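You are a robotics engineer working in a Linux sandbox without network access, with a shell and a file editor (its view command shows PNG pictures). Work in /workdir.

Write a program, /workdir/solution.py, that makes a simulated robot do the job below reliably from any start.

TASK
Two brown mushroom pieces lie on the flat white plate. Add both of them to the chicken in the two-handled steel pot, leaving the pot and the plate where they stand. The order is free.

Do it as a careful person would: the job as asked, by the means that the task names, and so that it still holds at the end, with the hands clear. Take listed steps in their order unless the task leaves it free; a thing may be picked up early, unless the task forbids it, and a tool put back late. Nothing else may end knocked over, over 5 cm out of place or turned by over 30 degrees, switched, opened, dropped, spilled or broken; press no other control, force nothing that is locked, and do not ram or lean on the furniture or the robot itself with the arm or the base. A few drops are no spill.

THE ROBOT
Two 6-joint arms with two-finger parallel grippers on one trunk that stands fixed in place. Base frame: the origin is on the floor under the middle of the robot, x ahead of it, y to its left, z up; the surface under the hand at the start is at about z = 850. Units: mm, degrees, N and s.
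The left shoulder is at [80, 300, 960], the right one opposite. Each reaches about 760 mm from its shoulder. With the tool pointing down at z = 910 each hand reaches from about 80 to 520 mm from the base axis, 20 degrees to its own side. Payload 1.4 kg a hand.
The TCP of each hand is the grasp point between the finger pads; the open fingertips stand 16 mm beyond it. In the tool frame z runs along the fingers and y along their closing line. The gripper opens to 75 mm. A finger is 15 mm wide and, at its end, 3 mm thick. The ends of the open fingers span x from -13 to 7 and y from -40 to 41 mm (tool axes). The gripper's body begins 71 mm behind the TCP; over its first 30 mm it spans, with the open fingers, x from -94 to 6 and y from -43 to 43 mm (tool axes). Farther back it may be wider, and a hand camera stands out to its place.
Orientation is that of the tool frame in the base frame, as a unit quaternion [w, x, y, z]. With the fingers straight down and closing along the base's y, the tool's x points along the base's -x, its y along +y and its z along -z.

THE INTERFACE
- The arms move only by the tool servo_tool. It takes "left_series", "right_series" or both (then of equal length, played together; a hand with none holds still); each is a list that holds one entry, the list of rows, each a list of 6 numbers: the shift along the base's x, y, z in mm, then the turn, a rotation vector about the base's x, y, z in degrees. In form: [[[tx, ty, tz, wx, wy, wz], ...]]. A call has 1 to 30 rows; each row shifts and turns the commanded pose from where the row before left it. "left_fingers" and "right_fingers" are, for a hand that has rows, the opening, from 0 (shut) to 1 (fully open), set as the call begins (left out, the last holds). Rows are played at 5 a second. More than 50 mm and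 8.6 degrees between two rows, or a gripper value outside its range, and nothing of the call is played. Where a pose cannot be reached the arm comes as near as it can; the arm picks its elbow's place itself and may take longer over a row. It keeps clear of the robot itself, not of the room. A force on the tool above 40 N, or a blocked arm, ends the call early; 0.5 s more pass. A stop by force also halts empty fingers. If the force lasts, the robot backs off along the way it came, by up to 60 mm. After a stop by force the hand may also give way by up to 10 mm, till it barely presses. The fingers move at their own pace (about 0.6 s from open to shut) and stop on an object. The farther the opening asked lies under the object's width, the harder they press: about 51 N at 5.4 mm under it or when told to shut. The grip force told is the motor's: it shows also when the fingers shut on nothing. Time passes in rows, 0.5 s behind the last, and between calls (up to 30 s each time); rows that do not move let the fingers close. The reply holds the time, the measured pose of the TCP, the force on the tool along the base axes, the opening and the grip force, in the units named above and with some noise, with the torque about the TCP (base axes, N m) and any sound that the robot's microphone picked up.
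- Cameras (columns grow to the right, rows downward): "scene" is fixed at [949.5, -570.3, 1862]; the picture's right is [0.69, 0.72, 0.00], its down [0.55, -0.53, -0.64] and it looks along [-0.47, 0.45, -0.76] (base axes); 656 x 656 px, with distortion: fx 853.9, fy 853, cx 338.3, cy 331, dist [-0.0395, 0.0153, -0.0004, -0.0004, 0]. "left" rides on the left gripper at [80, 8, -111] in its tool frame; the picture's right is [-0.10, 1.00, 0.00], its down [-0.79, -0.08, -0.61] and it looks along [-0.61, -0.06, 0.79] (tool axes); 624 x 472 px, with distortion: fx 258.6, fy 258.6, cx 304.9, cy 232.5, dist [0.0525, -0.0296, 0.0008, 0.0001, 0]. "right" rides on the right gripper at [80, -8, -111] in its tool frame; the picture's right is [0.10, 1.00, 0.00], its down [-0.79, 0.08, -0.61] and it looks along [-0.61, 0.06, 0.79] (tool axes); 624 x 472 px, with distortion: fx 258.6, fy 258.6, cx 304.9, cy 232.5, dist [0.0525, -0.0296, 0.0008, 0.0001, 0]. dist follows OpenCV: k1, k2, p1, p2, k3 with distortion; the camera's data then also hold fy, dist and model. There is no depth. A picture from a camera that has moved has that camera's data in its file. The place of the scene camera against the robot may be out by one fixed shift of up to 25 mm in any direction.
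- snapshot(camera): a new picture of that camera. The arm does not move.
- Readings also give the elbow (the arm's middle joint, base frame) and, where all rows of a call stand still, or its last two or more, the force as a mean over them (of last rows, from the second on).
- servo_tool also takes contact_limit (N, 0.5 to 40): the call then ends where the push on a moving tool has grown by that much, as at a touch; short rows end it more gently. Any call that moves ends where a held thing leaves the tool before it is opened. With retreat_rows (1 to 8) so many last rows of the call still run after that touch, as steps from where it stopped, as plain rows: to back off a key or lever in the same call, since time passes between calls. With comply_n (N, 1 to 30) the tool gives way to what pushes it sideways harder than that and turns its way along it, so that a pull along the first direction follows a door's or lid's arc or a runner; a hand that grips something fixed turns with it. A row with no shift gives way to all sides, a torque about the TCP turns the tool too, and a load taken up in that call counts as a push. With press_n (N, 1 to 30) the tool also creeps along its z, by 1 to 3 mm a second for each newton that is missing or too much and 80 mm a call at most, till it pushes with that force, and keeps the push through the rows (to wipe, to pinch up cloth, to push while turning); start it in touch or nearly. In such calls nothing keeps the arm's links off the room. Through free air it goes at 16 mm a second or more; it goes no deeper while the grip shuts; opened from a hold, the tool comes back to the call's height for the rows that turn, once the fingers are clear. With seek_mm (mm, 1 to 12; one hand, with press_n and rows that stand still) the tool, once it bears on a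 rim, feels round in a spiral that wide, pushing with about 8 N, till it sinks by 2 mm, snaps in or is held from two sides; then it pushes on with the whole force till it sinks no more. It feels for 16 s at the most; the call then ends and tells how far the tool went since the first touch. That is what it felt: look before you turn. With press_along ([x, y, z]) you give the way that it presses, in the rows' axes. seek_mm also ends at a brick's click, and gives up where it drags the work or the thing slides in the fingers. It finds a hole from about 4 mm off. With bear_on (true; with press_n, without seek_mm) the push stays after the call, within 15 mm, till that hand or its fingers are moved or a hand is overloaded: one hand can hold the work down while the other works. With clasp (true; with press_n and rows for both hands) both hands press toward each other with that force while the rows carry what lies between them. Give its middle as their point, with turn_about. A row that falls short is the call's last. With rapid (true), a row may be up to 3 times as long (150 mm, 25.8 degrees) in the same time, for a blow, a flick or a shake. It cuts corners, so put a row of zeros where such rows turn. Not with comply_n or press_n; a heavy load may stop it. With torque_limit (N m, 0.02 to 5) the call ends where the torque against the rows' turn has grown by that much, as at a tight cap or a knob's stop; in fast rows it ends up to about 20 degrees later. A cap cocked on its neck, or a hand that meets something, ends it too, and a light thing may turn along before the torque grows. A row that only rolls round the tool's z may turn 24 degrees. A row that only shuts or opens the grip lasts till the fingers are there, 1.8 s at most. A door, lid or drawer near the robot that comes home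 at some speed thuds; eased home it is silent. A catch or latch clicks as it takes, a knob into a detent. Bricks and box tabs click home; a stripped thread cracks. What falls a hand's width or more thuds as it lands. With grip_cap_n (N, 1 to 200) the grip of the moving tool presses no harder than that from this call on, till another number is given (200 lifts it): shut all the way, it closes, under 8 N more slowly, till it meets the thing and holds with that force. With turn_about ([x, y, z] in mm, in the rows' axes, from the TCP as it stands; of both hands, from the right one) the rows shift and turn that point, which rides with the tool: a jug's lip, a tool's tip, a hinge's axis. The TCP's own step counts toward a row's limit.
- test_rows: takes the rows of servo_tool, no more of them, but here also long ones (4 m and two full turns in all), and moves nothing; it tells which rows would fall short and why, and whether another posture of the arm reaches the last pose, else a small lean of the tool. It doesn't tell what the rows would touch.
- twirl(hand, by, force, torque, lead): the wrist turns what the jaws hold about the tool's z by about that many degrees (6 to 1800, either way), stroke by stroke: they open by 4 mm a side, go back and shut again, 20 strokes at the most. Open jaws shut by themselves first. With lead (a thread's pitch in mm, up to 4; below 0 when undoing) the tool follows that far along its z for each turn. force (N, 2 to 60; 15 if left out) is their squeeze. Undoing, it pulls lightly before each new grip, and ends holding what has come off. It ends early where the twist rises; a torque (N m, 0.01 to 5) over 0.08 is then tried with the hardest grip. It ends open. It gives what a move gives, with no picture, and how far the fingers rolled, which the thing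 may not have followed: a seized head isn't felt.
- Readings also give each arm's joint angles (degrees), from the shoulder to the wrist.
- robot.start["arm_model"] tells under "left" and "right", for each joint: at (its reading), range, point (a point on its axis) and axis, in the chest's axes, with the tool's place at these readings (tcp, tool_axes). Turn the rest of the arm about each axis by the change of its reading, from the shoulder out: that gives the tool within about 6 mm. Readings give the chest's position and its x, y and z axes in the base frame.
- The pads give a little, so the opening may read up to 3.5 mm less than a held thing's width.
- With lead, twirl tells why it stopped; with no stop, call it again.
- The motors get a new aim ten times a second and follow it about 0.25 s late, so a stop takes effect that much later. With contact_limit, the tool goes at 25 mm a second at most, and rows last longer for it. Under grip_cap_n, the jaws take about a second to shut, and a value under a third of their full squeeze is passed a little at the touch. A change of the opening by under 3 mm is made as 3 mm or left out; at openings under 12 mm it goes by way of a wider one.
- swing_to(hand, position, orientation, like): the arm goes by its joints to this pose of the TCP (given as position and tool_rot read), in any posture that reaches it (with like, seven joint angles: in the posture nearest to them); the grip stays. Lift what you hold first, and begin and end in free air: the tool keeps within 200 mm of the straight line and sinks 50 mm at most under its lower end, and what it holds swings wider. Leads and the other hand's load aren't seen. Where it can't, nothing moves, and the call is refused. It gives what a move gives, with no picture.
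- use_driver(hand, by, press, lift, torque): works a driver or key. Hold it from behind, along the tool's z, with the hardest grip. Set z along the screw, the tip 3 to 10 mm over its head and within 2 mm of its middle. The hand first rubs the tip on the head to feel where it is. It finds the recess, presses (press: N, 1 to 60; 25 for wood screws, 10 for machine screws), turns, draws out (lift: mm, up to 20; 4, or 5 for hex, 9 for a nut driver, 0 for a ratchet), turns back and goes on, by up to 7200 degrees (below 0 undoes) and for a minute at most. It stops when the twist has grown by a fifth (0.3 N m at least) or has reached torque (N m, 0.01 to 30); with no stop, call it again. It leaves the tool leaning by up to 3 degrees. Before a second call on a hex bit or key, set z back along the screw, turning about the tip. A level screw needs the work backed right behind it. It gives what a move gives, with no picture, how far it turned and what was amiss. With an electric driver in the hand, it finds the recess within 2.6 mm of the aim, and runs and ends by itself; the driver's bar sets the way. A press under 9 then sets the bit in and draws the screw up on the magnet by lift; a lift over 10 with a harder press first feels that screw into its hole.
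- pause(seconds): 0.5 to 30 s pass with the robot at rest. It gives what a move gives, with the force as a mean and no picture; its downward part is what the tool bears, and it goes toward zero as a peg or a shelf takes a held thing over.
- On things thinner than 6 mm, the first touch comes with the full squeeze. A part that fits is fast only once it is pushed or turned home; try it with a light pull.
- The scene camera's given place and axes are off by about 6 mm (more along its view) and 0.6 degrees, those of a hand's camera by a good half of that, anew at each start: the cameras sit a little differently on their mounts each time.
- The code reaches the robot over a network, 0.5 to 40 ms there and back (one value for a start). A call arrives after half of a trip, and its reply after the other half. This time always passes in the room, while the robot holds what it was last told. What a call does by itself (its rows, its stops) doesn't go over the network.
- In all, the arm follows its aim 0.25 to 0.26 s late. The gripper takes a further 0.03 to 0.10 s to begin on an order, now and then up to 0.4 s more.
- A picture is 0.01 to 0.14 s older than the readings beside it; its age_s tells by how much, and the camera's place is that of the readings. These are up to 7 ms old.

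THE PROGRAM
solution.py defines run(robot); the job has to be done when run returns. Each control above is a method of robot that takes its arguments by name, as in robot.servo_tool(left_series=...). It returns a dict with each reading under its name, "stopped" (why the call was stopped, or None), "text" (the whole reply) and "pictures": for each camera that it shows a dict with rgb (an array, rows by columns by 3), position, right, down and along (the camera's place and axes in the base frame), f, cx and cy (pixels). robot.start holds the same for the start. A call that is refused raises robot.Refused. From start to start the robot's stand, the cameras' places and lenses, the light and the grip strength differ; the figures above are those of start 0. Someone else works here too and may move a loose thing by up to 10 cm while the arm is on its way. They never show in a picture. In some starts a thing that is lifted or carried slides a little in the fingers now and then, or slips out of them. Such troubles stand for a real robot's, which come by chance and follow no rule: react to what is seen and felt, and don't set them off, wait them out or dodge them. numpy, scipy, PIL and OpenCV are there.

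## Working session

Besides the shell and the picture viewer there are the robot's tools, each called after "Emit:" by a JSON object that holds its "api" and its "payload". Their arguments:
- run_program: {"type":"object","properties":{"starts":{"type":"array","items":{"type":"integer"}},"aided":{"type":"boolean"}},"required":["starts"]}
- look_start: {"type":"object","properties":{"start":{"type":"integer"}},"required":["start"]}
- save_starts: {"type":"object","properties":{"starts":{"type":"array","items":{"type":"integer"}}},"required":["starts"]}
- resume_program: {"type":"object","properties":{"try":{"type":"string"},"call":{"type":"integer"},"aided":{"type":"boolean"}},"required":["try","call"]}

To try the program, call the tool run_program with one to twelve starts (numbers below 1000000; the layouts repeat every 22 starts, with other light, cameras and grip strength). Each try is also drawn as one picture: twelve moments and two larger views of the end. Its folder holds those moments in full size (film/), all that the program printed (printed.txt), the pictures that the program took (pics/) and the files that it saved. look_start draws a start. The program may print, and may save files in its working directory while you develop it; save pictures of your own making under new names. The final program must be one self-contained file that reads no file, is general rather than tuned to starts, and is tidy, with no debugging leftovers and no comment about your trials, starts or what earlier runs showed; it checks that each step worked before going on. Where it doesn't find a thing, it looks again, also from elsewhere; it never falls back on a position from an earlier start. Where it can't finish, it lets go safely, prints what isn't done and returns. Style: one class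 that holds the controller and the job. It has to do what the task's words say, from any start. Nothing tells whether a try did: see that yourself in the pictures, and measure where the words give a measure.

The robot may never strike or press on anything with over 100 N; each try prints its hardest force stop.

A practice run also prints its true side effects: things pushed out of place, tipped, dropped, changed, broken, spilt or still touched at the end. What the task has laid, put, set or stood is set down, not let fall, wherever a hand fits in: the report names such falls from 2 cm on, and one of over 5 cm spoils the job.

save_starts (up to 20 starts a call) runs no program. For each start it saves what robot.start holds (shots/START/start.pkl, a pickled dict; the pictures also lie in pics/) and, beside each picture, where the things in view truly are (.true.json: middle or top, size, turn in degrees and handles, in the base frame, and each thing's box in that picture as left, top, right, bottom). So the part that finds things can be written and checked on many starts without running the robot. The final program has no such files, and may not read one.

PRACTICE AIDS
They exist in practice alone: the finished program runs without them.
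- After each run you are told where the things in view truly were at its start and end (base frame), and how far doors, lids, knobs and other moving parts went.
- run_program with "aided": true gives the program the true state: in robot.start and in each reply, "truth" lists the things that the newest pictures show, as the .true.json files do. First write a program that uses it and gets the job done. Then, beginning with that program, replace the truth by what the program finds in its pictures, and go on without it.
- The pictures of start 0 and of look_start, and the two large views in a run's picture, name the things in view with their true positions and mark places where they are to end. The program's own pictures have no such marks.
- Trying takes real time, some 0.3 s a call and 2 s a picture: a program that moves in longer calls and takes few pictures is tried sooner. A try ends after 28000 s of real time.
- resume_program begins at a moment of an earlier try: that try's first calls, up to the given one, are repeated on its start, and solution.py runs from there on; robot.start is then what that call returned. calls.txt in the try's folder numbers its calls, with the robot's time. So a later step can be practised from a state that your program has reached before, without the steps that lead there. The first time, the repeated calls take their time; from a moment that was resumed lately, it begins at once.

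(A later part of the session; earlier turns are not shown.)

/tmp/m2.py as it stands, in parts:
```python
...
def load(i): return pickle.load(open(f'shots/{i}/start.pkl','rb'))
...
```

```bash
cd /workdir/runs/003_start2; ls . pics | head -80; cut -c1-400 printed.txt | head -70; cat calls.txt | cut -c1-200| head -20
```

```text
.:
calls.txt
film
film.png
log.pkl
pics
printed.txt
solution.py

pics:
000_left.json
000_left.png
000_right.json
000_right.png
000_scene.json
000_scene.png
002_right.json
002_right.png
004_right.json
004_right.png
007_right.json
007_right.png
009_right.json
009_right.png
011_right.json
011_right.png
013_right.json
013_right.png
016_right.json
016_right.png
018_right.json
018_right.png
019_scene.json
019_scene.png
021_right.json
021_right.png
023_right.json
023_right.png
025_right.json
025_right.png
028_right.json
028_right.png
030_right.json
030_right.png
032_right.json
032_right.png
034_right.json
034_right.png
035_scene.json
035_scene.png
037_right.json
037_right.png
039_right.json
039_right.png
042_right.json
042_right.png
044_right.json
044_right.png
046_right.json
046_right.png
048_right.json
048_right.png
051_right.json
051_right.png
053_right.json
053_right.png
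055_right.json
055_right.png
057_right.json
057_right.png
058_scene.json
058_scene.png
[{'name': 'mushroom piece', 'centre': [471.0, 149.0, 863.0], 'size': [33.0, 16.0, 13.0], 'yaw': -90.0, 'tilt': 2, 'foot_top_z': [856.0, 870.0]}, {'name': 'mushroom piece', 'centre': [468.0, 90.0, 862.0], 'size': [33.0, 26.0, 14.0], 'yaw': -90.0, 'tilt': 12, 'foot_top_z': [852.0, 872.0]}, {'name': 'side plate', 'centre': [470.0, 120.0, 860.0], 'size': [200.0, 197.0, 20.0], 'yaw': -90.0, 'tilt': 0, 
2.1 to [ 364.  -301.4 1014.4] err [ 0.4 -0.1 -5. ] [0.1 0.8 0.1] F [0.9, -0.3, -2.1] None [] [-0.2, 18.2, 0.0, 76.8, 85.8, 89.9, -0.3]
time: 2.1
left_position: [397.6, 303.2, 884.9]
left_tool_rot: [0.001, -0.001, 1.0, 0.002]
left_force: [-0.2, 0.8, 0.0]
left_mean force: [-0.19, -0.09, -0.06]
left_ft_torque: [0.03, 0.0, 0.03]
left_gripper_width: 74.9
left_finger_force: 0.0
left_joint angles: [-0.4, 26.8, 0.0, 93.2, 59.9, 90.2, -0.3]
left_elbow: [199.1, 301.0, 1196.0]
right_position: [364.4, -301.5, 1009.4]
right_tool_rot: [-0.007, -0.001, 1.0, 0.001]
right_force: [0.9, -0.3, -2.1]
right_mean force: [0.46, -0.38, -1.72]
right_ft_torque: [0.05, -0.06, 0.03]
right_gripper_width: 74.9
right_finger_force: 0.0
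right_joint angles: [-0.2, 18.2, 0.0, 76.8, 85.8, 89.9, -0.3]
right_elbow: [163.1, -300.0, 1211.0]
right joints allow a turn about the tool's z of: [120.0, -120.0]
chest position: [-0.1, -0.1, 960.0]
chest axes: [[1.0, 0.0, 0.0], [0.0, 1.0, 0.0], [0.0, 0.0, 1.0]]
taken
4.7 to [ 380. -120. 1030.] err [-3.6 -1.3  1.3] [ 0.4  0.2 -0. ] F [-4.1, -3.4, -3.4] None [] [29.3, 23.2, 0.0, 63.8, 83.1, 89.5, -0.6]
6.6 to [ 380.    0. 1000.] err [-2.4 -3.6  2.5] [ 0.1 -0.7 -0.4] F [-2.6, -1.8, -0.5] None [] [43.7, 42.8, 0.0, 39.3, 87.8, 87.6, -15.7]
8.6 to [449.88266684  22.38519216 982.        ] err [-0.5 -0.1 -3.1] [-0.4  0.3 -0.3] F [0.8, 1.5, 0.3] None [] [36.5, 41.6, 0.0, 49.5, 65.1, 72.1, -34.4]
9.9 to [457.6472382   51.36296695 952.        ] err [-1.3 -2.6  3.4] [0.2 0.1 0.2] F [-2.3, -1.4, -0.7] None [] [38.3, 46.8, 0.0, 46.1, 62.3, 72.3, -33.0]
11.2 to [462.8236191   70.68148347 922.        ] err [-1.5 -2.3  4.1] [0.2 0.3 0.3] F [-5.6, -4.6, -1.5] None [] [39.7, 51.4, 0.0, 44.6, 59.0, 72.8, -31.6]
12.6 to [465.41180955  80.34074174 902.        ] err [-0.9 -2.2  5.6] [0.2 0.1 0.2] F [-5.8, -5.1, -1.2] None [] [40.3, 53.8, 0.0, 44.4, 56.4, 73.1, -31.1]
13.9 to [466.70590477  85.17037087 890.        ] err [ 0.6 -1.   7.8] [ 0.7 -0.3  0.3] F [2.6, 0.0, 2.6] None [] [40.6, 55.0, 0.0, 44.5, 54.4, 73.2, -30.8]
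15.3 to [462.8236191   70.68148347 922.        ] err [ -2.2   1.7 -11.6] [-0.6  1.   0.1] F [1.2, 1.3, -2.6] None [] [40.1, 53.3, 0.0, 44.4, 58.1, 73.1, -31.0]
17.0 to [449.88266684  22.38519216 982.        ] err [ 1.9  3.3 -4.7] [-0.2 -0.2 -0.4] F [5.1, 3.7, 1.9] None [] [36.7, 42.0, 0.0, 49.3, 64.4, 72.2, -34.2]
18.6 to [449.36881039  82.42604386 983.        ] err [ 1.2 -0.7 -1.9] [-0.4 -0.1 -0. ] F [-1.4, -0.5, -1.0] None [] [40.6, 41.3, 0.0, 53.0, 51.2, 71.1, -25.6]
19.9 to [458.63932023 110.95773935 953.        ] err [-3.2 -3.3  2.5] [-0.   0.2  0.3] F [-6.0, -5.1, -1.4] None [] [42.3, 47.4, 0.0, 48.6, 49.2, 71.5, -24.1]
21.2 to [464.81966011 129.97886967 923.        ] err [-1.7 -3.1  3.6] [0.1 0.3 0.4] F [-6.2, -5.6, -1.0] None [] [43.3, 53.2, 0.0, 44.8, 46.9, 72.0, -23.3]
22.6 to [467.90983006 139.48943484 903.        ] err [-0.7 -2.6  5.7] [ 0.2 -0.   0.2] F [-4.0, -5.1, 0.6] None [] [43.8, 56.2, 0.0, 43.3, 44.9, 72.4, -22.8]
23.9 to [469.45491503 144.24471742 891.        ] err [-0.6 -1.9  5.7] [ 0.2 -0.   0.2] F [-5.6, -5.4, -0.8] None [] [44.0, 58.0, 0.0, 42.6, 43.7, 72.5, -22.6]
25.3 to [464.81966011 129.97886967 923.        ] err [ -1.7   2.1 -11.2] [-0.4  0.7  0. ] F [1.7, 1.3, -1.6] None [] [43.7, 55.3, 0.0, 44.0, 46.1, 72.4, -22.7]
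27.0 to [449.36881039  82.42604386 983.        ] err [ 1.9  3.1 -5. ] [-0.1 -0.1 -0.4] F [4.8, 5.2, 2.3] None [] [40.8, 41.9, 0.0, 53.0, 50.4, 71.3, -25.0]
29.4 to [ 460.  -70. 1060.] err [-3.3 24.5 -9.3] [ 2.5 -2.6  8. ] F [-4.7, -4.2, -4.1] None [] [32.5, 45.6, 0.0, 23.3, 87.6, 90.7, 4.6]
30.9 to [ 480. -130. 1060.] err [ -1.5  22.9 -16. ] [ 1.8 -1.7  7.3] F [5.8, 3.0, 3.8] None [] [24.2, 39.6, 0.0, 35.9, 82.3, 87.9, -2.5]
32.2 to [ 480. -170. 1060.] err [ -1.2  23.4 -16.4] [ 1.8 -1.6  7.3] F [4.7, 1.9, 3.1] None [] [19.3, 33.8, 0.0, 45.7, 78.6, 86.1, -7.0]
33.6 to [ 510. -170. 1040.] err [ -3.   22.9 -15.2] [ 1.3 -1.8  7.6] F [2.1, 1.5, 1.7] None [] [18.0, 32.7, 0.0, 53.3, 67.2, 85.2, -8.4]
34.9 to [ 510. -130. 1040.] err [-3.1 22.9 -7.6] [ 2.1 -3.   8.3] F [-2.7, -2.3, -1.9] None [] [22.6, 36.2, 0.0, 46.2, 69.2, 86.7, -4.7]
36.3 to [ 540. -130. 1010.] err [ -2.6  24.8 -19.4] [ 0.6 -1.8  8. ] F [6.0, 2.4, 2.9] None [] [21.6, 34.4, 0.0, 60.9, 51.0, 86.6, -5.4]
37.6 to [ 580. -130.  990.] err [-3.7 23.9 -3.7] [ 0.3 -3.8  7.5] F [-4.1, -1.1, -0.4] None [] [19.9, 36.9, 0.0, 60.9, 41.9, 86.1, -6.5]
39.0 to [ 580. -130.  965.] err [-3.4 23.8 -3.8] [ 0.1 -3.8  7.5] F [0.6, 0.5, 1.6] None [] [19.9, 36.6, 0.0, 67.1, 36.0, 86.1, -6.6]
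40.3 to [ 570. -130. 1000.] err [ -2.8  22.1 -24.4] [-0.4 -1.9  7.6] F [0.1, -0.4, -3.5] None [] [20.1, 36.1, 0.0, 63.7, 41.8, 86.1, -6.6]
42.6 to [ 410. -130. 1050.] err [ -1.1  23.6 -14.3] [ 2.4 -2.1  8. ] F [-4.1, -2.0, -3.8] None [] [28.5, 18.1, 0.0, 71.1, 67.9, 88.9, 1.0]
1 2.1 s servo_tool
2 2.2 s snapshot
3 4.7 s servo_tool
4 4.7 s snapshot
5 6.6 s servo_tool
6 6.6 s snapshot
7 8.6 s servo_tool
8 8.6 s snapshot
9 9.9 s servo_tool
10 9.9 s snapshot
11 11.2 s servo_tool
12 11.3 s snapshot
13 12.6 s servo_tool
14 12.6 s snapshot
15 13.9 s servo_tool
16 13.9 s snapshot
17 14.0 s snapshot
18 15.3 s servo_tool
19 15.3 s snapshot
20 17.0 s servo_tool
```

View /workdir/runs/003_start2/film.png

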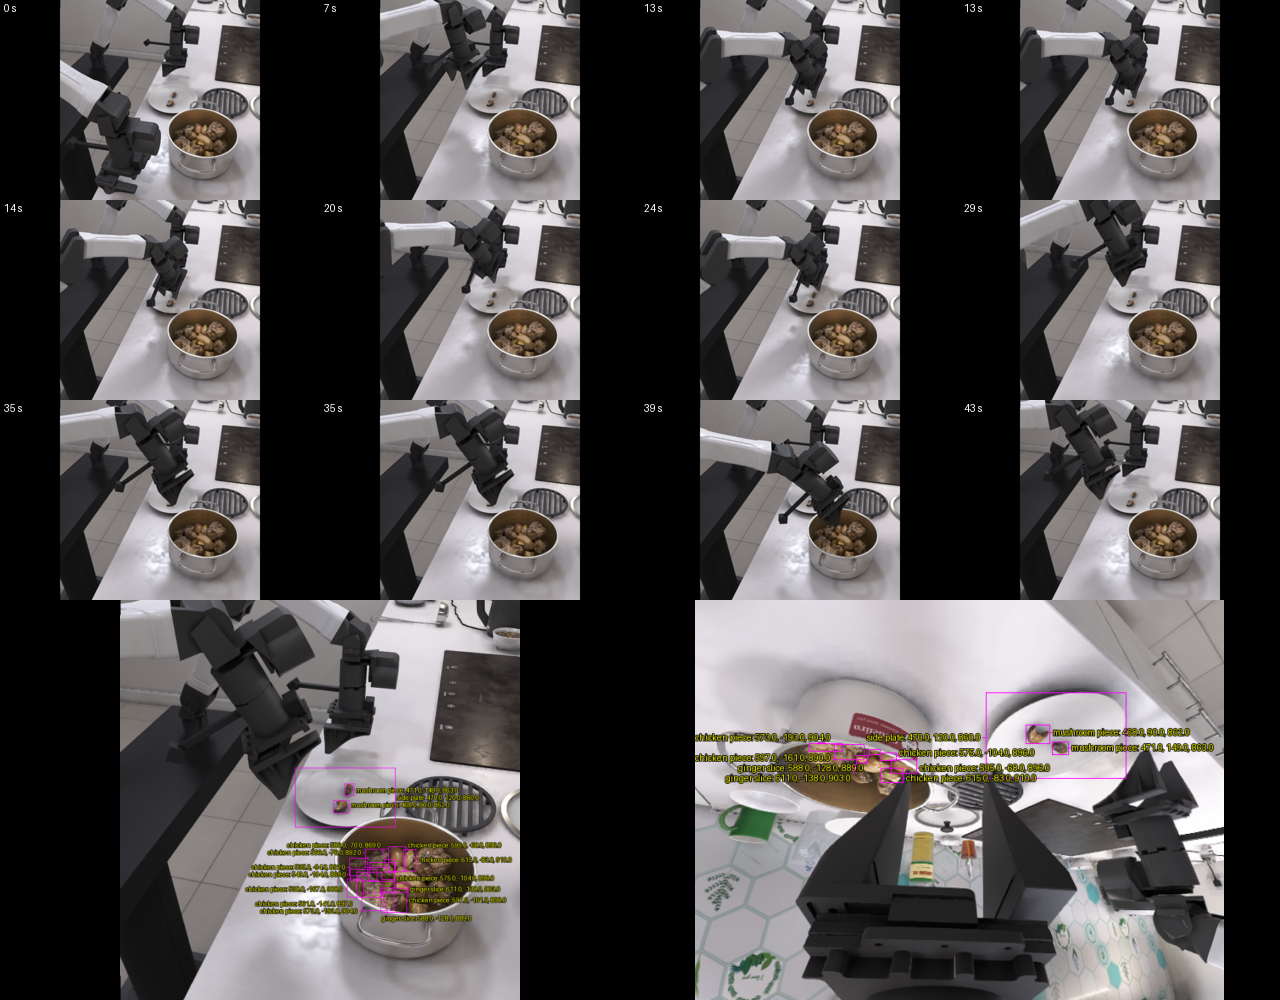

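```bash
cd /workdir; cat > dev/mont.py <<'E'
import sys,cv2,numpy as np,glob,os
out=sys.argv[1]; cols=int(sys.argv[2]); fs=sys.argv[3:]
ims=[]
for f in fs:
    im=cv2.imread(f)
    if 'right' in f or 'left' in f: im=im[::-1,::-1].copy()
    im=cv2.resize(im,(624,472)) if im.shape[0]!=472 else im
    cv2.putText(im,os.path.basename(f)[:-4],(5,20),0,0.6,(0,255,255),2); ims.append(im)
while len(ims)%cols: ims.append(np.zeros_like(ims[0]))
cv2.imwrite(out,np.vstack([np.hstack(ims[i:i+cols]) for i in range(0,len(ims),cols)]))
E
cd runs/003_start2/pics; python3 /workdir/dev/mont.py /tmp/a.png 3 004_right.png 007_right.png 009_right.png 011_right.png 013_right.png 018_right.png 025_right.png 030_right.png 034_right.png;  python3 /workdir/dev/mont.py /tmp/b.png 3 042_right.png 044_right.png 046_right.png 048_right.png 051_right.png 053_right.png 055_right.png 057_right.png 058_scene.png; python3 -c "
import pickle
s,log=pickle.load(open('../log.pkl','rb'))
print(log[3][3].keys()); print(log[3][3]['truth'])"
```

```text
dict_keys(['stopped', 'text', 'taken', 'truth', 'pictures'])
[{'name': 'mushroom piece', 'centre': [471.0, 149.0, 863.0], 'size': [33.0, 16.0, 13.0], 'yaw': -90.0, 'tilt': 2, 'foot_top_z': [856.0, 870.0]}, {'name': 'mushroom piece', 'centre': [468.0, 90.0, 862.0], 'size': [33.0, 26.0, 14.0], 'yaw': -90.0, 'tilt': 12, 'foot_top_z': [852.0, 872.0]}, {'name': 'side plate', 'centre': [470.0, 120.0, 860.0], 'size': [200.0, 197.0, 20.0], 'yaw': -90.0, 'tilt': 0, 'foot_top_z': [850.0, 870.0]}, {'name': 'chicken piece', 'centre': [535.0, -94.0, 892.0], 'size': [32.0, 24.0, 22.0], 'yaw': -123.0, 'tilt': 108, 'foot_top_z': [876.0, 908.0]}, {'name': 'chicken piece', 'centre': [566.0, -76.0, 892.0], 'size': [38.0, 28.0, 29.0], 'yaw': -133.0, 'tilt': 19, 'foot_top_z': [871.0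, 913.0]}, {'name': 'chicken piece', 'centre': [595.0, -68.0, 896.0], 'size': [58.0, 31.0, 28.0], 'yaw': -69.0, 'tilt': 8, 'foot_top_z': [880.0, 913.0]}, {'name': 'chicken piece', 'centre': [549.0, -104.0, 869.0], 'size': [48.0, 43.0, 30.0], 'yaw': -114.0, 'tilt': 0, 'foot_top_z': [854.0, 884.0]}, {'name': 'chicken piece', 'centre': [575.0, -104.0, 896.0], 'size': [40.0, 32.0, 27.0], 'yaw': -60.0, 'tilt': 11, 'foot_top_z': [878.0, 913.0]}, {'name': 'chicken piece', 'centre': [586.0, -70.0, 869.0], 'size': [53.0, 39.0, 30.0], 'yaw': -162.0, 'tilt': 1, 'foot_top_z': [854.0, 884.0]}, {'name': 'chicken piece', 'centre': [615.0, -83.0, 910.0], 'size': [43.0, 24.0, 18.0], 'yaw': -97.0, 'tilt': 91, 'foot_top_z': [897.0, 923.0]}, {'name': 'chicken piece', 'centre': [561.0, -141.0, 897.0], 'size': [61.0, 40.0, 33.0], 'yaw': -84.0, 'tilt': 5, 'foot_top_z': [878.0, 916.0]}, {'name': 'chicken piece', 'centre': [538.0, -167.0, 908.0], 'size': [38.0, 31.0, 25.0], 'yaw': -98.0, 'tilt': 27, 'foot_top_z': [886.0, 930.0]}, {'name': 'ginger slice', 'centre': [588.0, -128.0, 889.0], 'size': [26.0, 20.0, 9.0], 'yaw': -93.0, 'tilt': 38, 'foot_top_z': [877.0, 901.0]}, {'name': 'chicken piece', 'centre': [592.0, -114.0, 869.0], 'size': [44.0, 44.0, 31.0], 'yaw': -128.0, 'tilt': 4, 'foot_top_z': [852.0, 886.0]}, {'name': 'chicken piece', 'centre': [636.0, -71.0, 874.0], 'size': [51.0, 46.0, 40.0], 'yaw': 156.0, 'tilt': 0, 'foot_top_z': [854.0, 894.0]}, {'name': 'chicken piece', 'centre': [650.0, -82.0, 910.0], 'size': [63.0, 55.0, 40.0], 'yaw': -112.0, 'tilt': 8, 'foot_top_z': [886.0, 934.0]}]
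```

View /tmp/a.png

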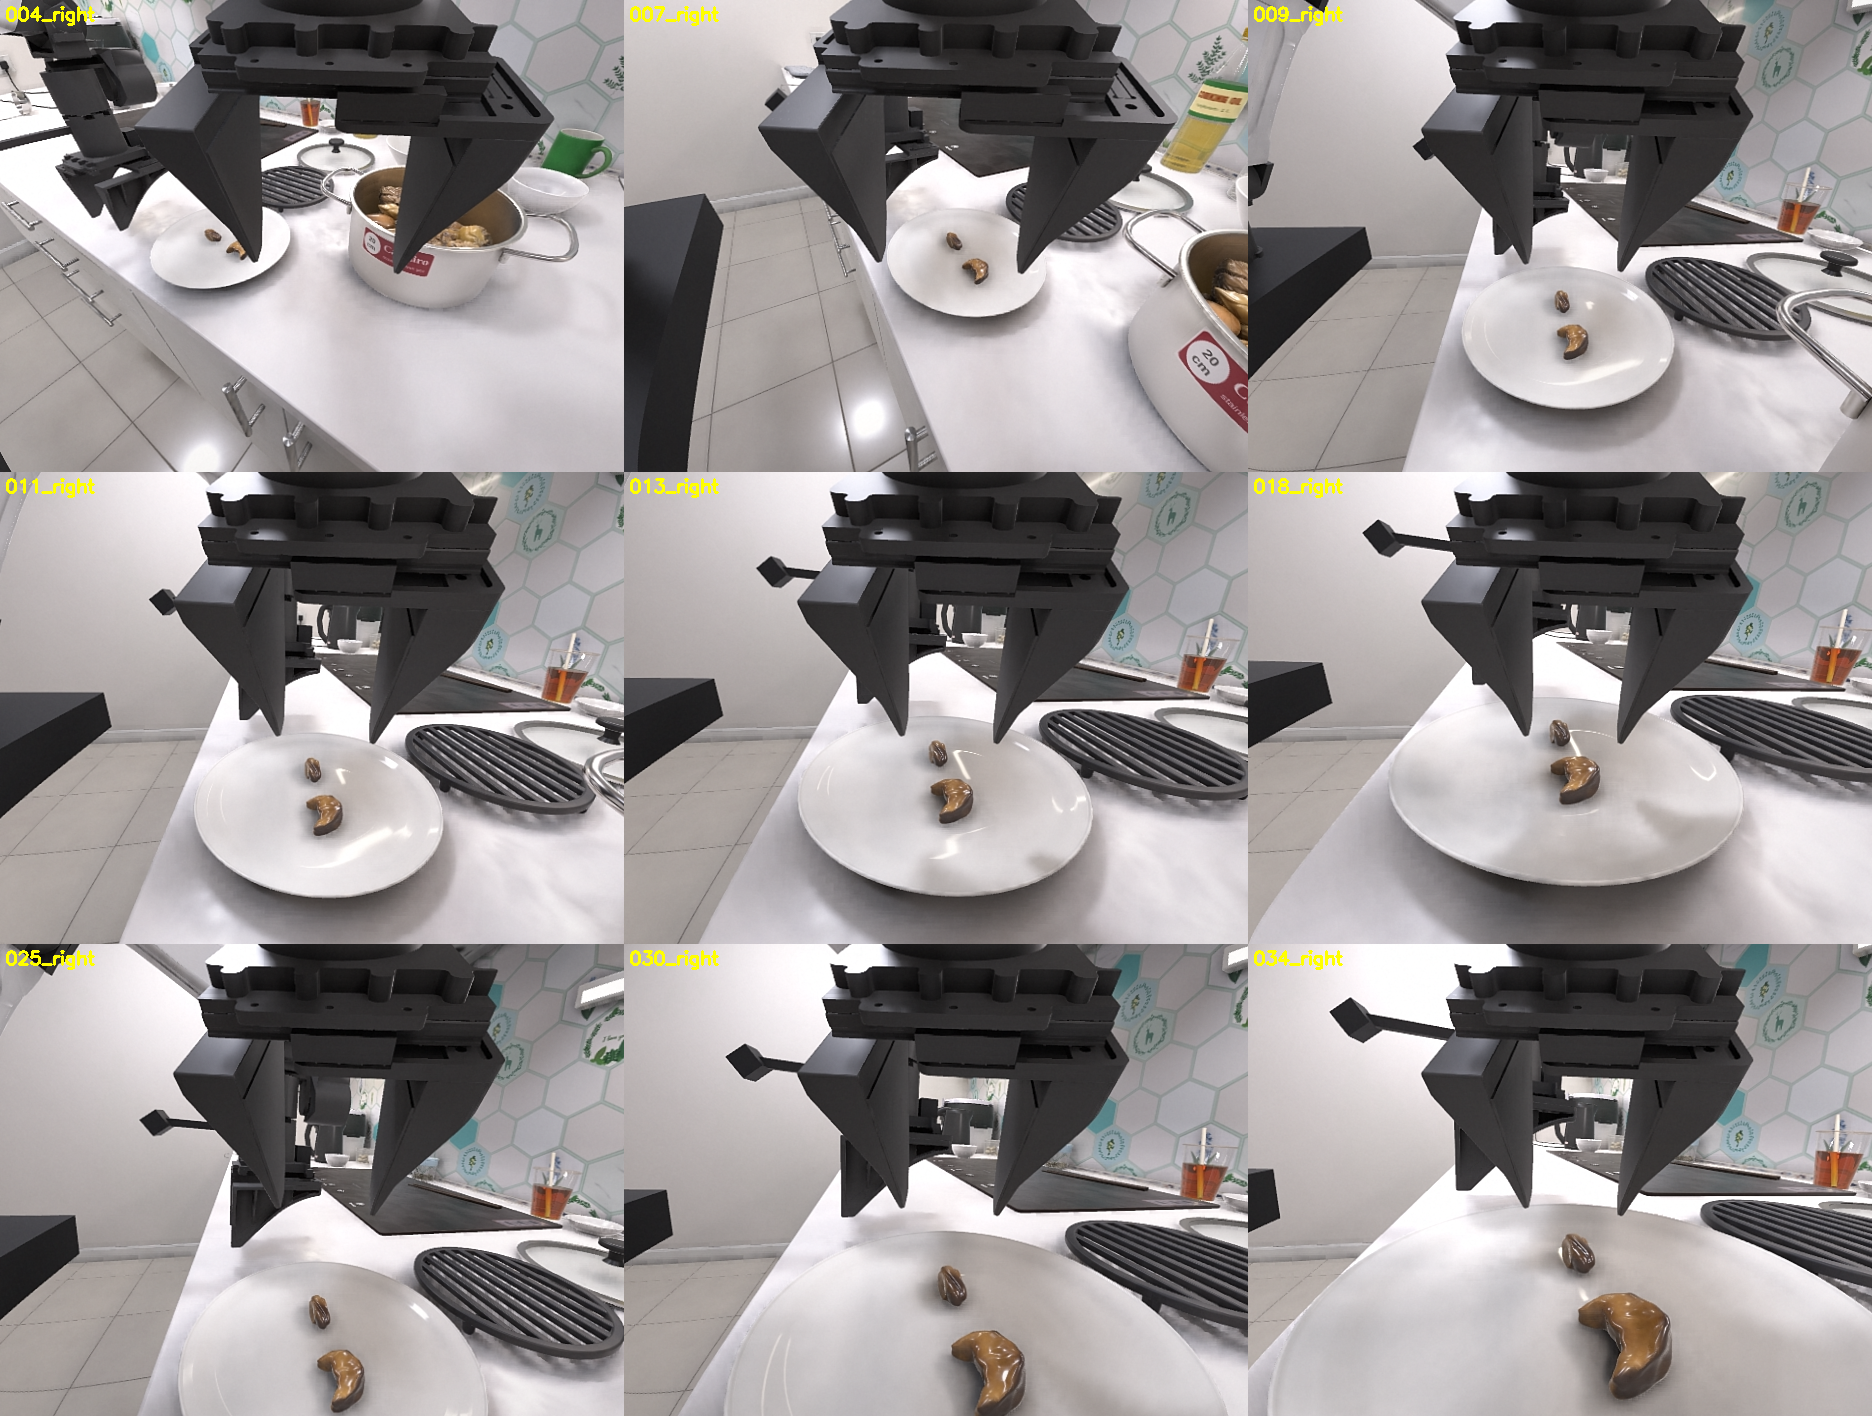

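View /tmp/b.png

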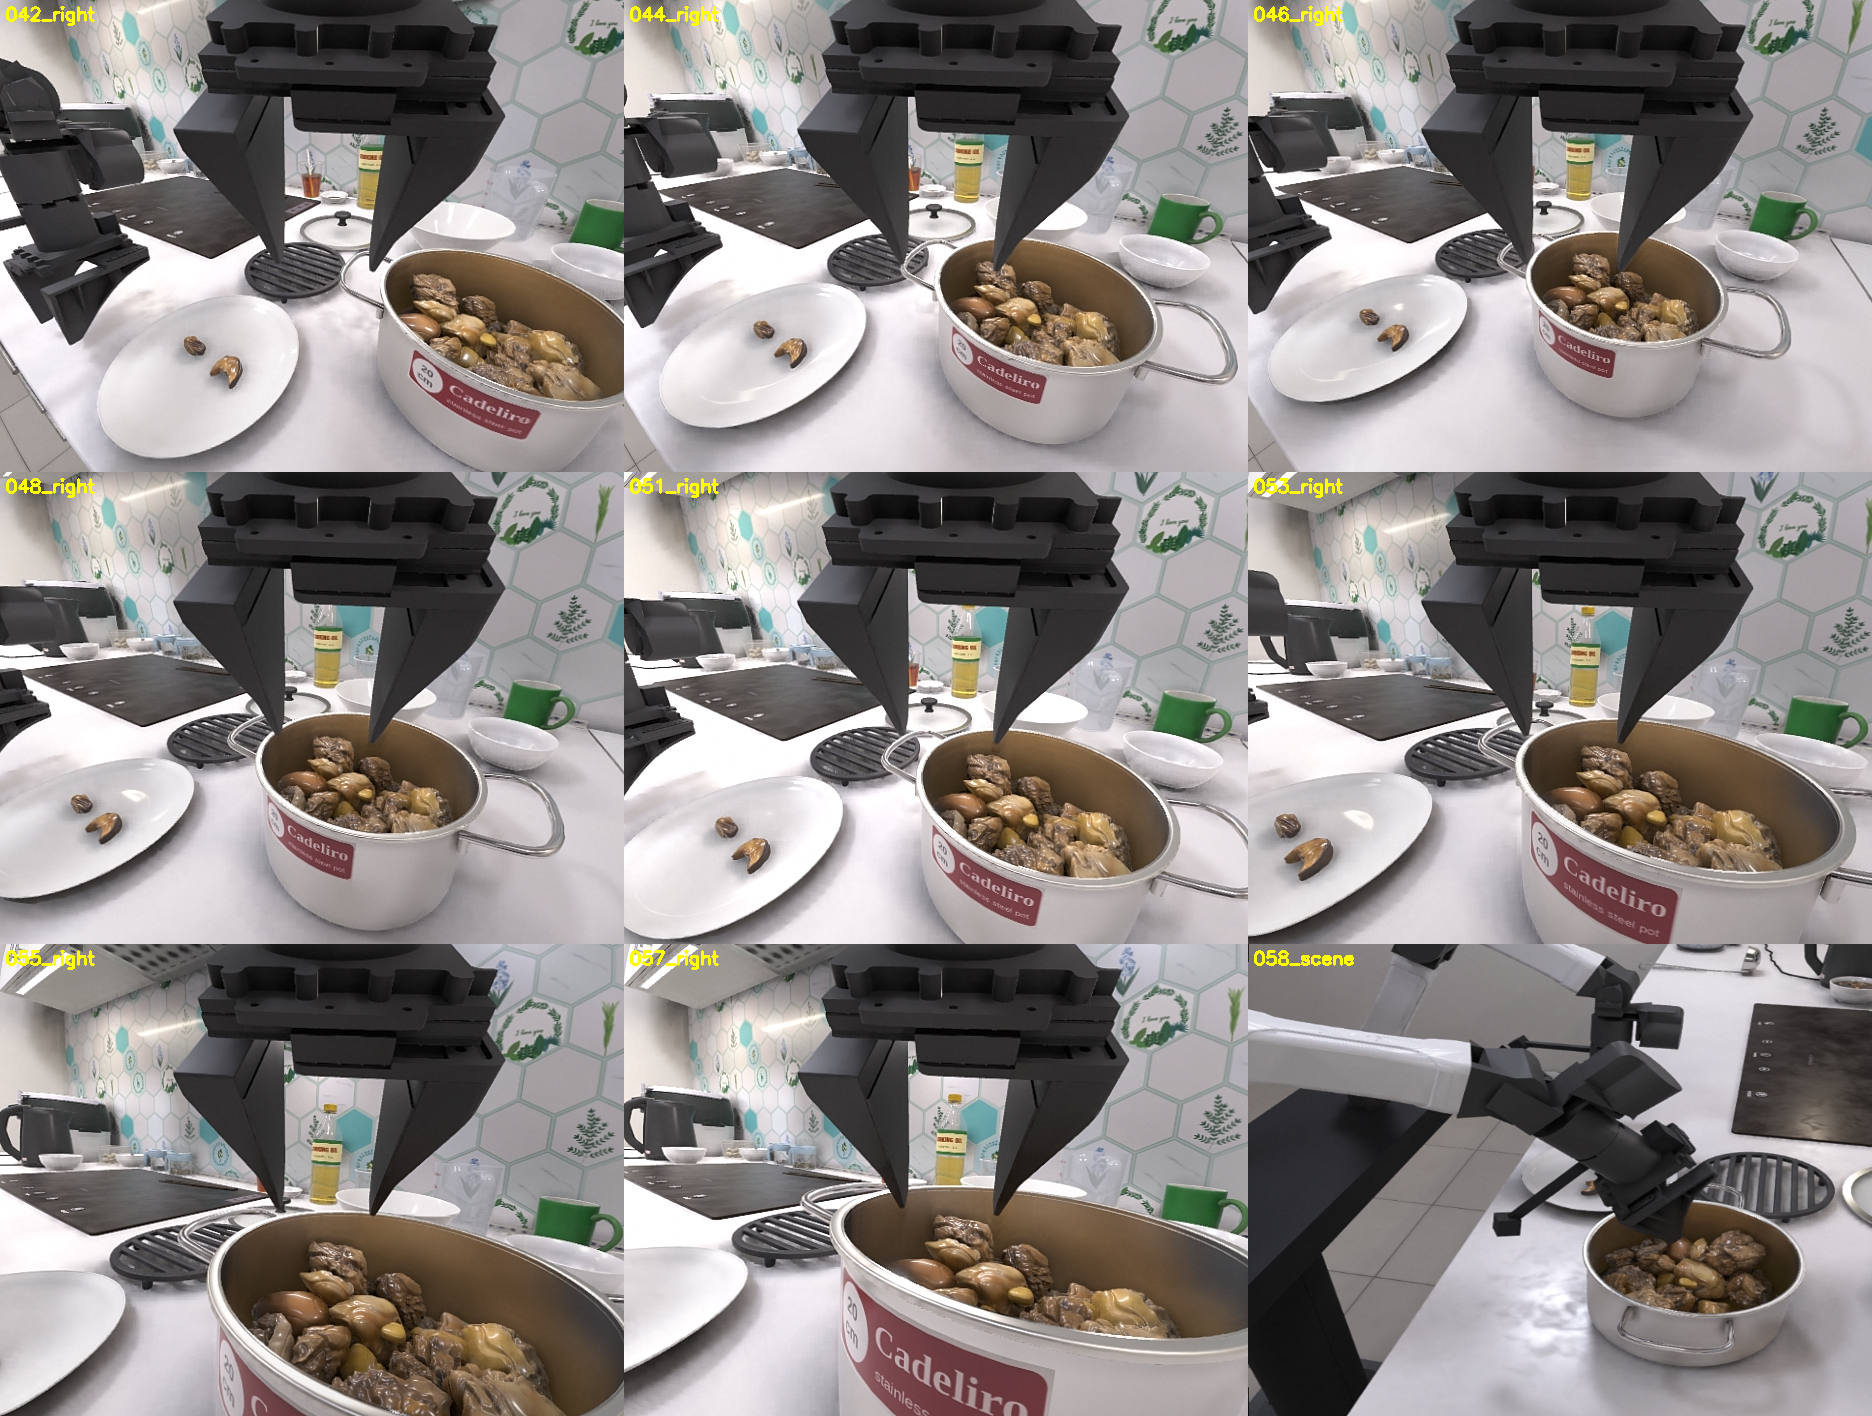

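```bash
cd /workdir; cat > dev/vis.py <<'E'
import numpy as np, cv2, pickle
from scipy.spatial.transform import Rotation as Ro
class View:
    def __init__(s,p):
        s.rgb=p['rgb']; s.C=np.array(p['position'],float)
        s.R=Ro.from_matrix(np.array([p['right'],p['down'],p['along']]).T).as_matrix()
        s.K=np.array([[p['f'],0,p['cx']],[0,p['fy'],p['cy']],[0,0,1.]]); s.d=np.array(p['dist'],float)
    def proj(s,P,C=None,R=None):
        C=s.C if C is None else C; R=s.R if R is None else R
        X=(np.atleast_2d(P)-C)@R
        z=np.maximum(X[:,2],1e-3); x=X[:,0]/z; y=X[:,1]/z; r2=np.minimum(x*x+y*y,2.6); k1,k2,p1,p2,k3=s.d
        f=1+k1*r2+k2*r2**2
        xd=x*f+2*p1*x*y+p2*(r2+2*x*x); yd=y*f+p1*(r2+2*y*y)+2*p2*x*y
        return np.c_[xd*s.K[0,0]+s.K[0,2],yd*s.K[1,1]+s.K[1,2]]
    def norm(s,uv):
        n=cv2.undistortPointsIter(np.asarray(uv,float).reshape(-1,1,2),s.K,s.d,None,None,(3,30,1e-6)).reshape(-1,2)
        return np.c_[n,np.ones(len(n))]
def circle(c,r,n=180):
    a=np.linspace(0,2*np.pi,n,endpoint=False); return np.array(c)+r*np.c_[np.cos(a),np.sin(a),0*a]
E
cat > /tmp/o.py <<'E'
import sys; sys.path.insert(0,'/workdir/dev')
from vis import *
s,log=pickle.load(open('/workdir/runs/003_start2/log.pkl','rb'))
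ims=[]
for tag,p,R,r in log:
    if 'right' not in r['pictures']: continue
    v=View(r['pictures']['right']); im=v.rgb[...,::-1].copy()
    for P in (circle([470,120,870],99),circle([610,-130,952],103.5),np.array([[471,149,863],[468,90,862]])):
        for u in v.proj(P):
            if np.abs(u).max()<2000: cv2.circle(im,(int(u[0]),int(u[1])),1,(0,0,255),-1)
    im=im[::-1,::-1].copy(); cv2.putText(im,tag,(5,20),0,0.6,(0,255,255),2); ims.append(im)
ims=[ims[i] for i in (0,1,2,3,7,9,14,17,22)]
cv2.imwrite('/tmp/a.png',np.vstack([np.hstack(ims[i:i+3]) for i in range(0,9,3)]))
E
python3 /tmp/o.py
```

```text
(no output)
```

View /tmp/a.png

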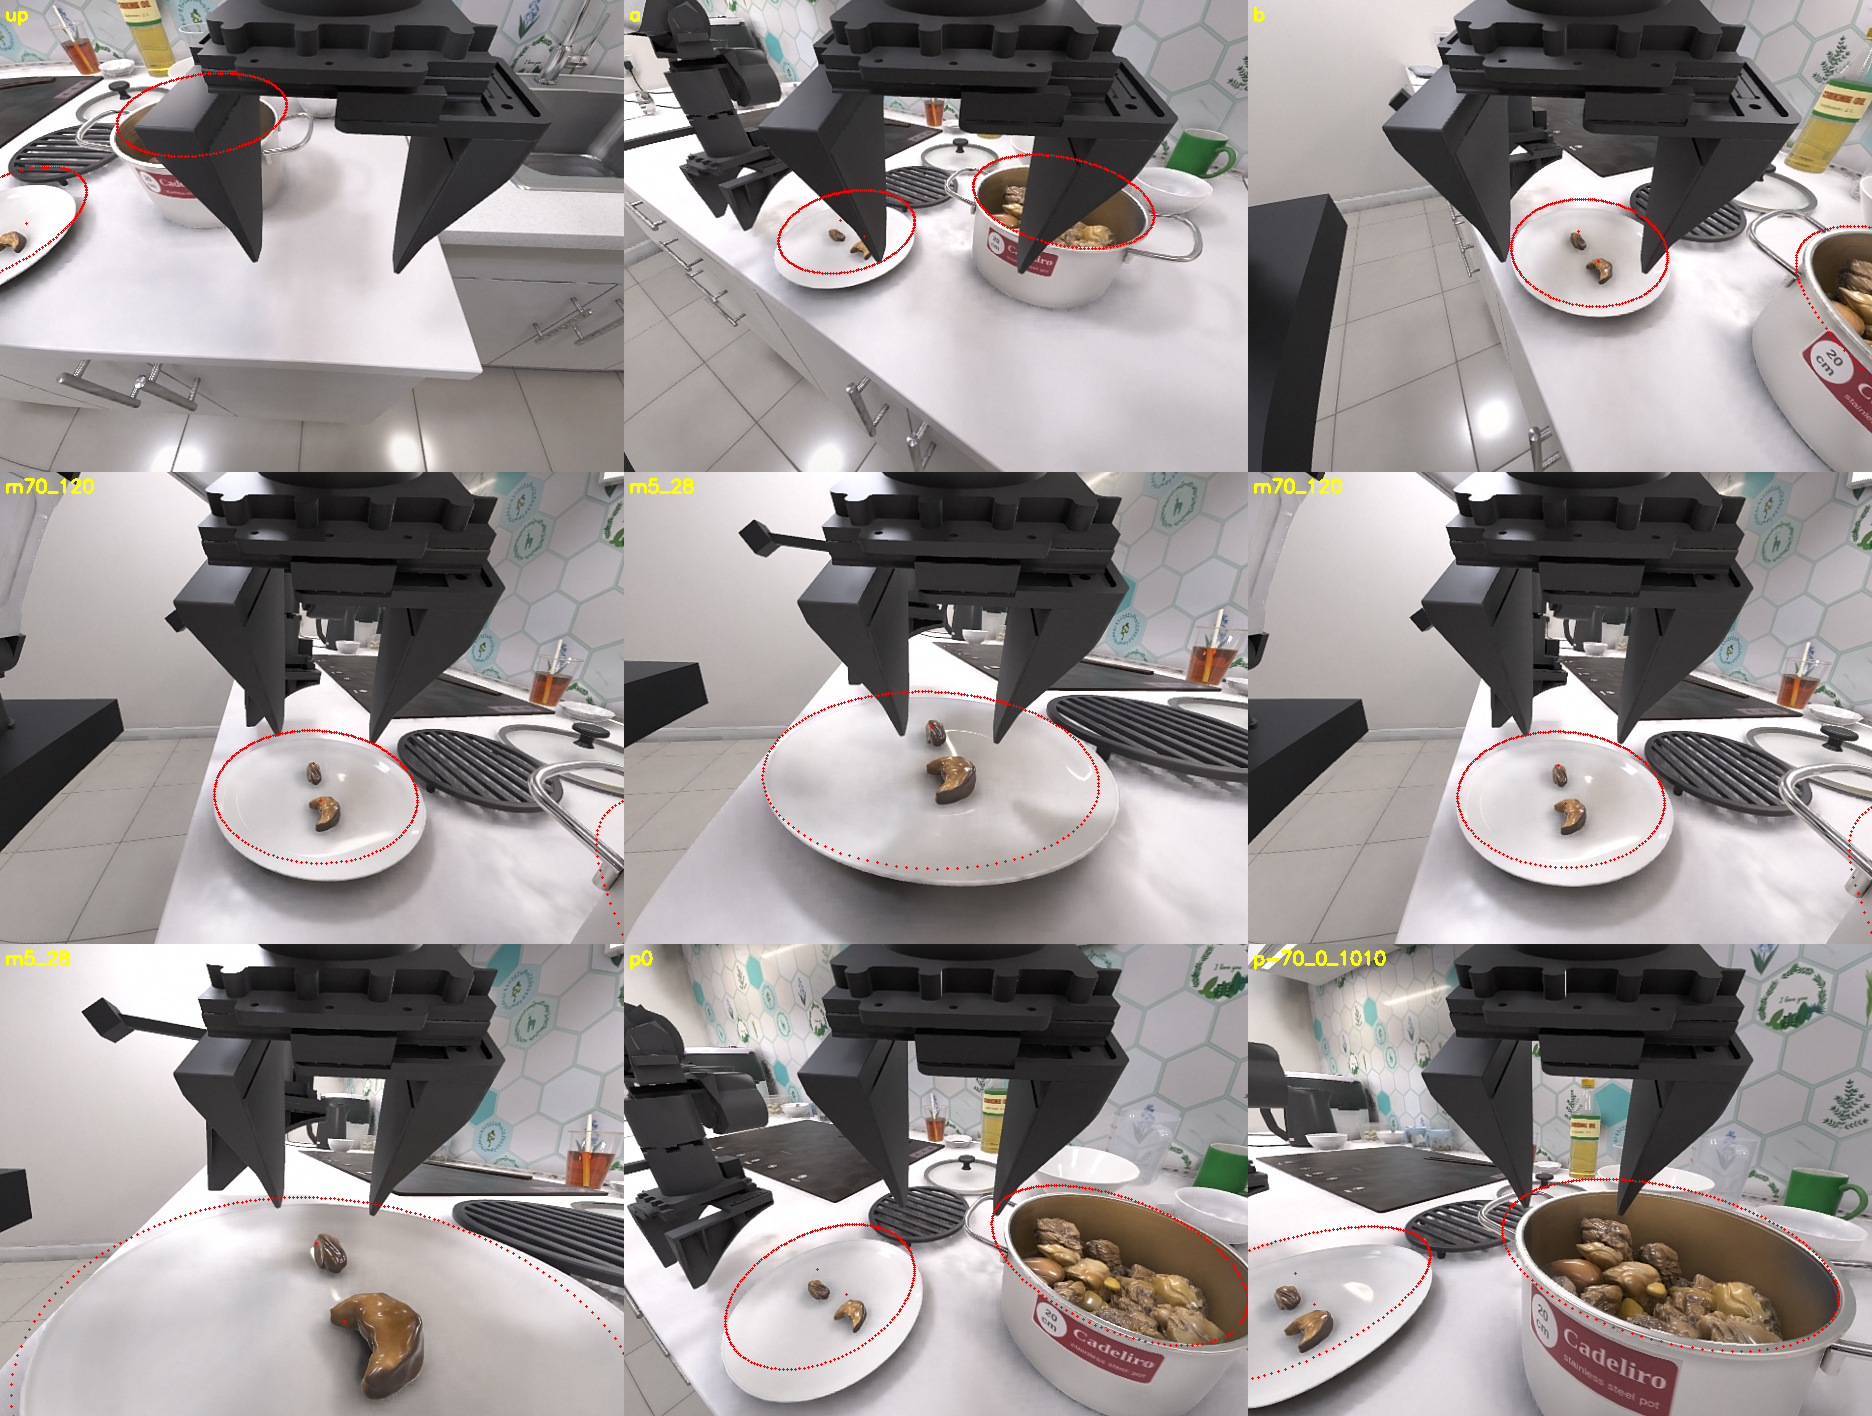

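```bash
cd /workdir; cat > dev/ba.py <<'E'
import numpy as np, cv2
from vis import *
sift=cv2.SIFT_create(1500,contrastThreshold=0.02)
def hand_mask(v):
    g=cv2.GaussianBlur(v.rgb,(0,0),1).max(2)
    m=np.full(g.shape,255,np.uint8)
    poly=np.array([[228,192],[380,192],[495,325],[470,350],[440,471],[150,471],[95,330]])
    cv2.fillPoly(m,[poly],0)
    return m
def feats(v):
    g=cv2.cvtColor(v.rgb,cv2.COLOR_RGB2GRAY)
    k,d=sift.detectAndCompute(g,hand_mask(v))
    v.uv=np.array([p.pt for p in k]); d=d/d.sum(1,keepdims=True); v.des=np.sqrt(d).astype(np.float32); v.n=v.norm(v.uv)
def match(a,b):
    S=a.des@b.des.T
    ra=a.n@a.R.T; rb=b.n@b.R.T; ra/=np.linalg.norm(ra,axis=1)[:,None]; rb/=np.linalg.norm(rb,axis=1)[:,None]
    t=b.C-a.C; t/=np.linalg.norm(t)+1e-9
    n=np.cross(t,ra); n/=np.linalg.norm(n,axis=1)[:,None]+1e-9
    ok=(np.abs(n@rb.T)<0.07)&(ra@rb.T>np.cos(0.08+np.linalg.norm(b.C-a.C)/120))
    S=np.where(ok,S,0)
    j=S.argmax(1); i=np.arange(len(j)); s1=S[i,j]; back=S.argmax(0); S[i,j]=0; s2=S.max(1)
    k=(back[j]==i)&((1-s1)<0.55*(1-s2))&(s1>0.88)
    i,j=i[k],j[k]
    if len(i)<12: return i[:0],j[:0]
    E,m=cv2.findEssentialMat(a.n[i,:2],b.n[j,:2],np.eye(3),cv2.RANSAC,0.999,1.2/260)
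    if m is None or m.sum()<10: return i[:0],j[:0]
    m=m.ravel()>0
    return i[m],j[m]
def tracks(V):
    par={}
    def f(x):
        while par.setdefault(x,x)!=x: x=par[x]
        return x
    for a in range(len(V)):
        for b in range(a+1,len(V)):
            if np.linalg.norm(V[a].C-V[b].C)>200 or V[a].R[:,2]@V[b].R[:,2]<0.7: continue
            for i,j in zip(*match(V[a],V[b])): par[f((a,i))]=f((b,j))
    T={}
    for x in par: T.setdefault(f(x),[]).append(x)
    return [t for t in T.values() if len({a for a,_ in t})==len(t)]
def skew(v):
    S=np.zeros(v.shape[:-1]+(3,3)); S[...,0,1]=-v[...,2];S[...,0,2]=v[...,1];S[...,1,0]=v[...,2];S[...,1,2]=-v[...,0];S[...,2,0]=-v[...,1];S[...,2,1]=v[...,0]; return S
def ba(V,T,sp=5,sr=3,iters=30):
    ci=np.array([a for t in T for a,_ in t]); pi=np.array([k for k,t in enumerate(T) for _ in t]); ob=np.array([V[a].n[i,:2] for t in T for a,i in t])
    C0=np.array([v.C for v in V]); R0=np.array([v.R for v in V]); C=C0.copy(); R=R0.copy(); N=len(V); M=len(T)
    O=np.array([V[t[0][0]].C for t in T]); D=np.array([V[t[0][0]].R@V[t[0][0]].n[t[0][1]] for t in T]); D/=np.linalg.norm(D,axis=1)[:,None]
    rho=np.full(M,1/500.)
    for it in range(iters):
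        e1=np.cross(D,[0.01,0.02,1]); e1/=np.linalg.norm(e1,axis=1)[:,None]; e2=np.cross(D,e1)
        W=D[pi]+rho[pi,None]*(O[pi]-C[ci]); X=np.einsum('nji,nj->ni',R[ci],W); z=np.maximum(X[:,2],0.05)
        r=(X[:,:2]/z[:,None]-ob)*260
        P=np.zeros((len(z),2,3)); P[:,0,0]=P[:,1,1]=1/z; P[:,:,2]=-X[:,:2]/z[:,None]**2; P=260*P@R[ci].transpose(0,2,1)
        Jc=np.concatenate([-P*rho[pi,None,None],P@skew(W)],2); Jp=P@np.stack([e1[pi],e2[pi],O[pi]-C[ci]],2)
        sc=max(0.7,20*0.7**it); w=1/(1+(r**2).sum(1)/sc**2)/0.5**2
        U=np.zeros((N,6,6)); Vv=np.zeros((M,3,3)); B=np.zeros((N,M,6,3)); gc=np.zeros((N,6)); gp=np.zeros((M,3))
        Jw=Jc.transpose(0,2,1)*w[:,None,None]; Pw=Jp.transpose(0,2,1)*w[:,None,None]
        np.add.at(U,ci,Jw@Jc); np.add.at(Vv,pi,Pw@Jp); B[ci,pi]=Jw@Jp; np.add.at(gc,ci,(Jw@r[...,None])[...,0]); np.add.at(gp,pi,(Pw@r[...,None])[...,0])
        Vv[:,2,2]+=1/0.004**2; gp[:,2]+=(rho-0.002)/0.004**2; Vv+=np.eye(3)*1e-3
        pr=np.r_[[1/sp**2]*3,[1/np.radians(sr)**2]*3]; U+=np.diag(pr); gc+=pr*np.c_[C-C0,Ro.from_matrix(R@R0.transpose(0,2,1)).as_rotvec()]
        Vi=np.linalg.inv(Vv); BV=(B@Vi).transpose(0,2,1,3).reshape(6*N,3*M); Bf=B.transpose(0,2,1,3).reshape(6*N,3*M)
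        H=-BV@Bf.T
        for a in range(N): H[6*a:6*a+6,6*a:6*a+6]+=U[a]
        dc=-np.linalg.solve(H,gc.ravel()-BV@gp.ravel()); dp=-(Vi@(gp+(Bf.T@dc).reshape(M,3))[...,None])[...,0]; dc=dc.reshape(N,6)
        C+=dc[:,:3]; R=Ro.from_rotvec(dc[:,3:]).as_matrix()@R; D=D+dp[:,:1]*e1+dp[:,1:2]*e2; D/=np.linalg.norm(D,axis=1)[:,None]; rho=np.clip(rho+dp[:,2],1e-5,1/50)
    e=np.linalg.norm(r,axis=1)
    return C,R,O+D/rho[:,None],e,ci,pi
E
cat > /tmp/o.py <<'E'
import sys,time; sys.path.insert(0,'/workdir/dev')
from ba import *
np.set_printoptions(precision=1,suppress=True,linewidth=200)
s,log=pickle.load(open(sys.argv[1]+'/log.pkl','rb'))
V=[];tags=[]
for tag,p,R,r in log:
    if 'right' in r['pictures']: V.append(View(r['pictures']['right'])); tags.append(tag)
t=time.time()
for v in V: feats(v)
print(time.time()-t); T=tracks(V); print(len(T),time.time()-t)
C,R,P,e,ci,pi=ba(V,T); print(time.time()-t,np.median(e))
for k,v in enumerate(V):
    print(f'{tags[k]:16}',len(v.uv),((ci==k)&(e<1.5)).sum(),C[k]-v.C,Ro.from_matrix(R[k]@v.R.T).as_rotvec(degrees=True),Ro.from_matrix(v.R.T@R[k]).as_rotvec(degrees=True))
pickle.dump((C,R),open(sys.argv[1]+'/ba.pkl','wb'))
ims=[]
for k,v in enumerate(V):
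    im=v.rgb[...,::-1].copy()
    for Q in (circle([470,120,870],99),circle([610,-130,952],103.5),np.array([[471,149,863],[468,90,862]])):
        for u in v.proj(Q,C[k],R[k]):
            if np.abs(u).max()<2000: cv2.circle(im,(int(u[0]),int(u[1])),1,(0,0,255),-1)
    for u in v.proj(P[pi[(ci==k)&(e<1.5)]],C[k],R[k]): cv2.circle(im,(int(u[0]),int(u[1])),2,(0,255,0),-1)
    im=im[::-1,::-1].copy(); cv2.putText(im,tags[k],(5,20),0,0.6,(0,255,255),2); ims.append(im)
ims=[ims[i] for i in (0,1,2,3,7,9,14,17,22)]
cv2.imwrite('/tmp/a.png',np.vstack([np.hstack(ims[i:i+3]) for i in range(0,9,3)]))
E
python3 /tmp/o.py runs/003_start2
```

```text
1.2916831970214844
2282 2.5936636924743652
3.165271520614624 0.2041517378019401
up               624 0 [0. 0. 0.] [0. 0. 0.] [0. 0. 0.]
a                576 89 [-4.2 -4.   3.5] [ 1.3 -2.4 -1.8] [-2.7 -1.5  1. ]
b                550 19 [-4.7 -2.5  0. ] [ 1.8 -1.2 -1.3] [-2.2 -1.2  0.7]
m70_120          587 281 [-0.8  1.   0.4] [ 0.7 -0.8 -1.2] [-0.8 -1.5 -0.2]
m40_90           518 231 [ 0.5  0.5 -2.1] [ 0.7 -0.7 -1.4] [-0.7 -1.6 -0. ]
m20_60           426 206 [-0.3  0.8 -4.5] [ 0.7 -0.6 -1.4] [-0.7 -1.5  0.1]
m10_40           440 190 [ 0.1  1.  -6. ] [ 0.7 -0.5 -1.3] [-0.7 -1.4  0.1]
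m5_28            455 180 [ 0.2  1.4 -7.3] [ 0.7 -0.5 -1.3] [-0.7 -1.4  0.2]
m20_60           398 171 [-1.9  3.1 -6. ] [ 0.5 -0.5 -1.2] [-0.6 -1.3  0.1]
m70_120          612 309 [-1.2  1.4  0.6] [ 0.7 -0.8 -1.3] [-0.7 -1.5 -0.1]
m70_120          605 276 [-0.6  4.8 -0.6] [ 0.9 -0.4 -1.1] [-0.9 -1.2  0.1]
m40_90           506 246 [-0.8  5.8 -3.5] [ 0.9 -0.3 -1.1] [-0.9 -1.1  0.2]
m20_60           476 244 [-0.9  6.3 -6.5] [ 0.9 -0.2 -1. ] [-0.9 -1.   0.3]
m10_40           586 266 [-0.7  6.5 -8.3] [ 0.9 -0.1 -1. ] [-0.9 -1.   0.4]
m5_28            548 212 [-1.2  6.2 -9.5] [ 0.9 -0.  -1. ] [-0.9 -1.   0.4]
m20_60           542 238 [-3.   8.3 -8.3] [ 0.9 -0.1 -0.8] [-0.8 -0.8  0.3]
m70_120          612 286 [-2.2  7.1 -1. ] [ 0.9 -0.4 -0.9] [-0.9 -1.   0.1]
p0               985 311 [7.9 6.8 0.6] [ 1.8 -1.4 -0.9] [-2.2 -0.4  1.1]
p-130_0_1060     960 521 [ 5.1 -1.1  3.4] [ 1.3 -2.  -1.3] [-2.4 -1.2  0.7]
p-130_-40_1060   950 491 [ 4.9 -5.2  5.1] [ 1.1 -2.2 -1.4] [-2.4 -1.4  0.5]
p-100_-40_1040   995 533 [ 6.8 -5.7  3.6] [ 1.2 -2.1 -1.2] [-2.4 -1.3  0.5]
p-100_0_1040     1021 561 [ 6.  -3.4  3.4] [ 1.5 -2.  -1.3] [-2.5 -1.2  0.8]
p-70_0_1010      1051 505 [ 8.1 -2.3  0. ] [ 1.6 -1.8 -1. ] [-2.4 -1.   0.7]
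p-30_0_990       1081 484 [10.8 -2.6 -0.3] [ 1.8 -1.9 -0.9] [-2.4 -0.9  0.8]
p-30_0_965       1021 408 [10.7 -3.1 -2.2] [ 1.8 -1.8 -0.9] [-2.4 -0.9  0.7]
```

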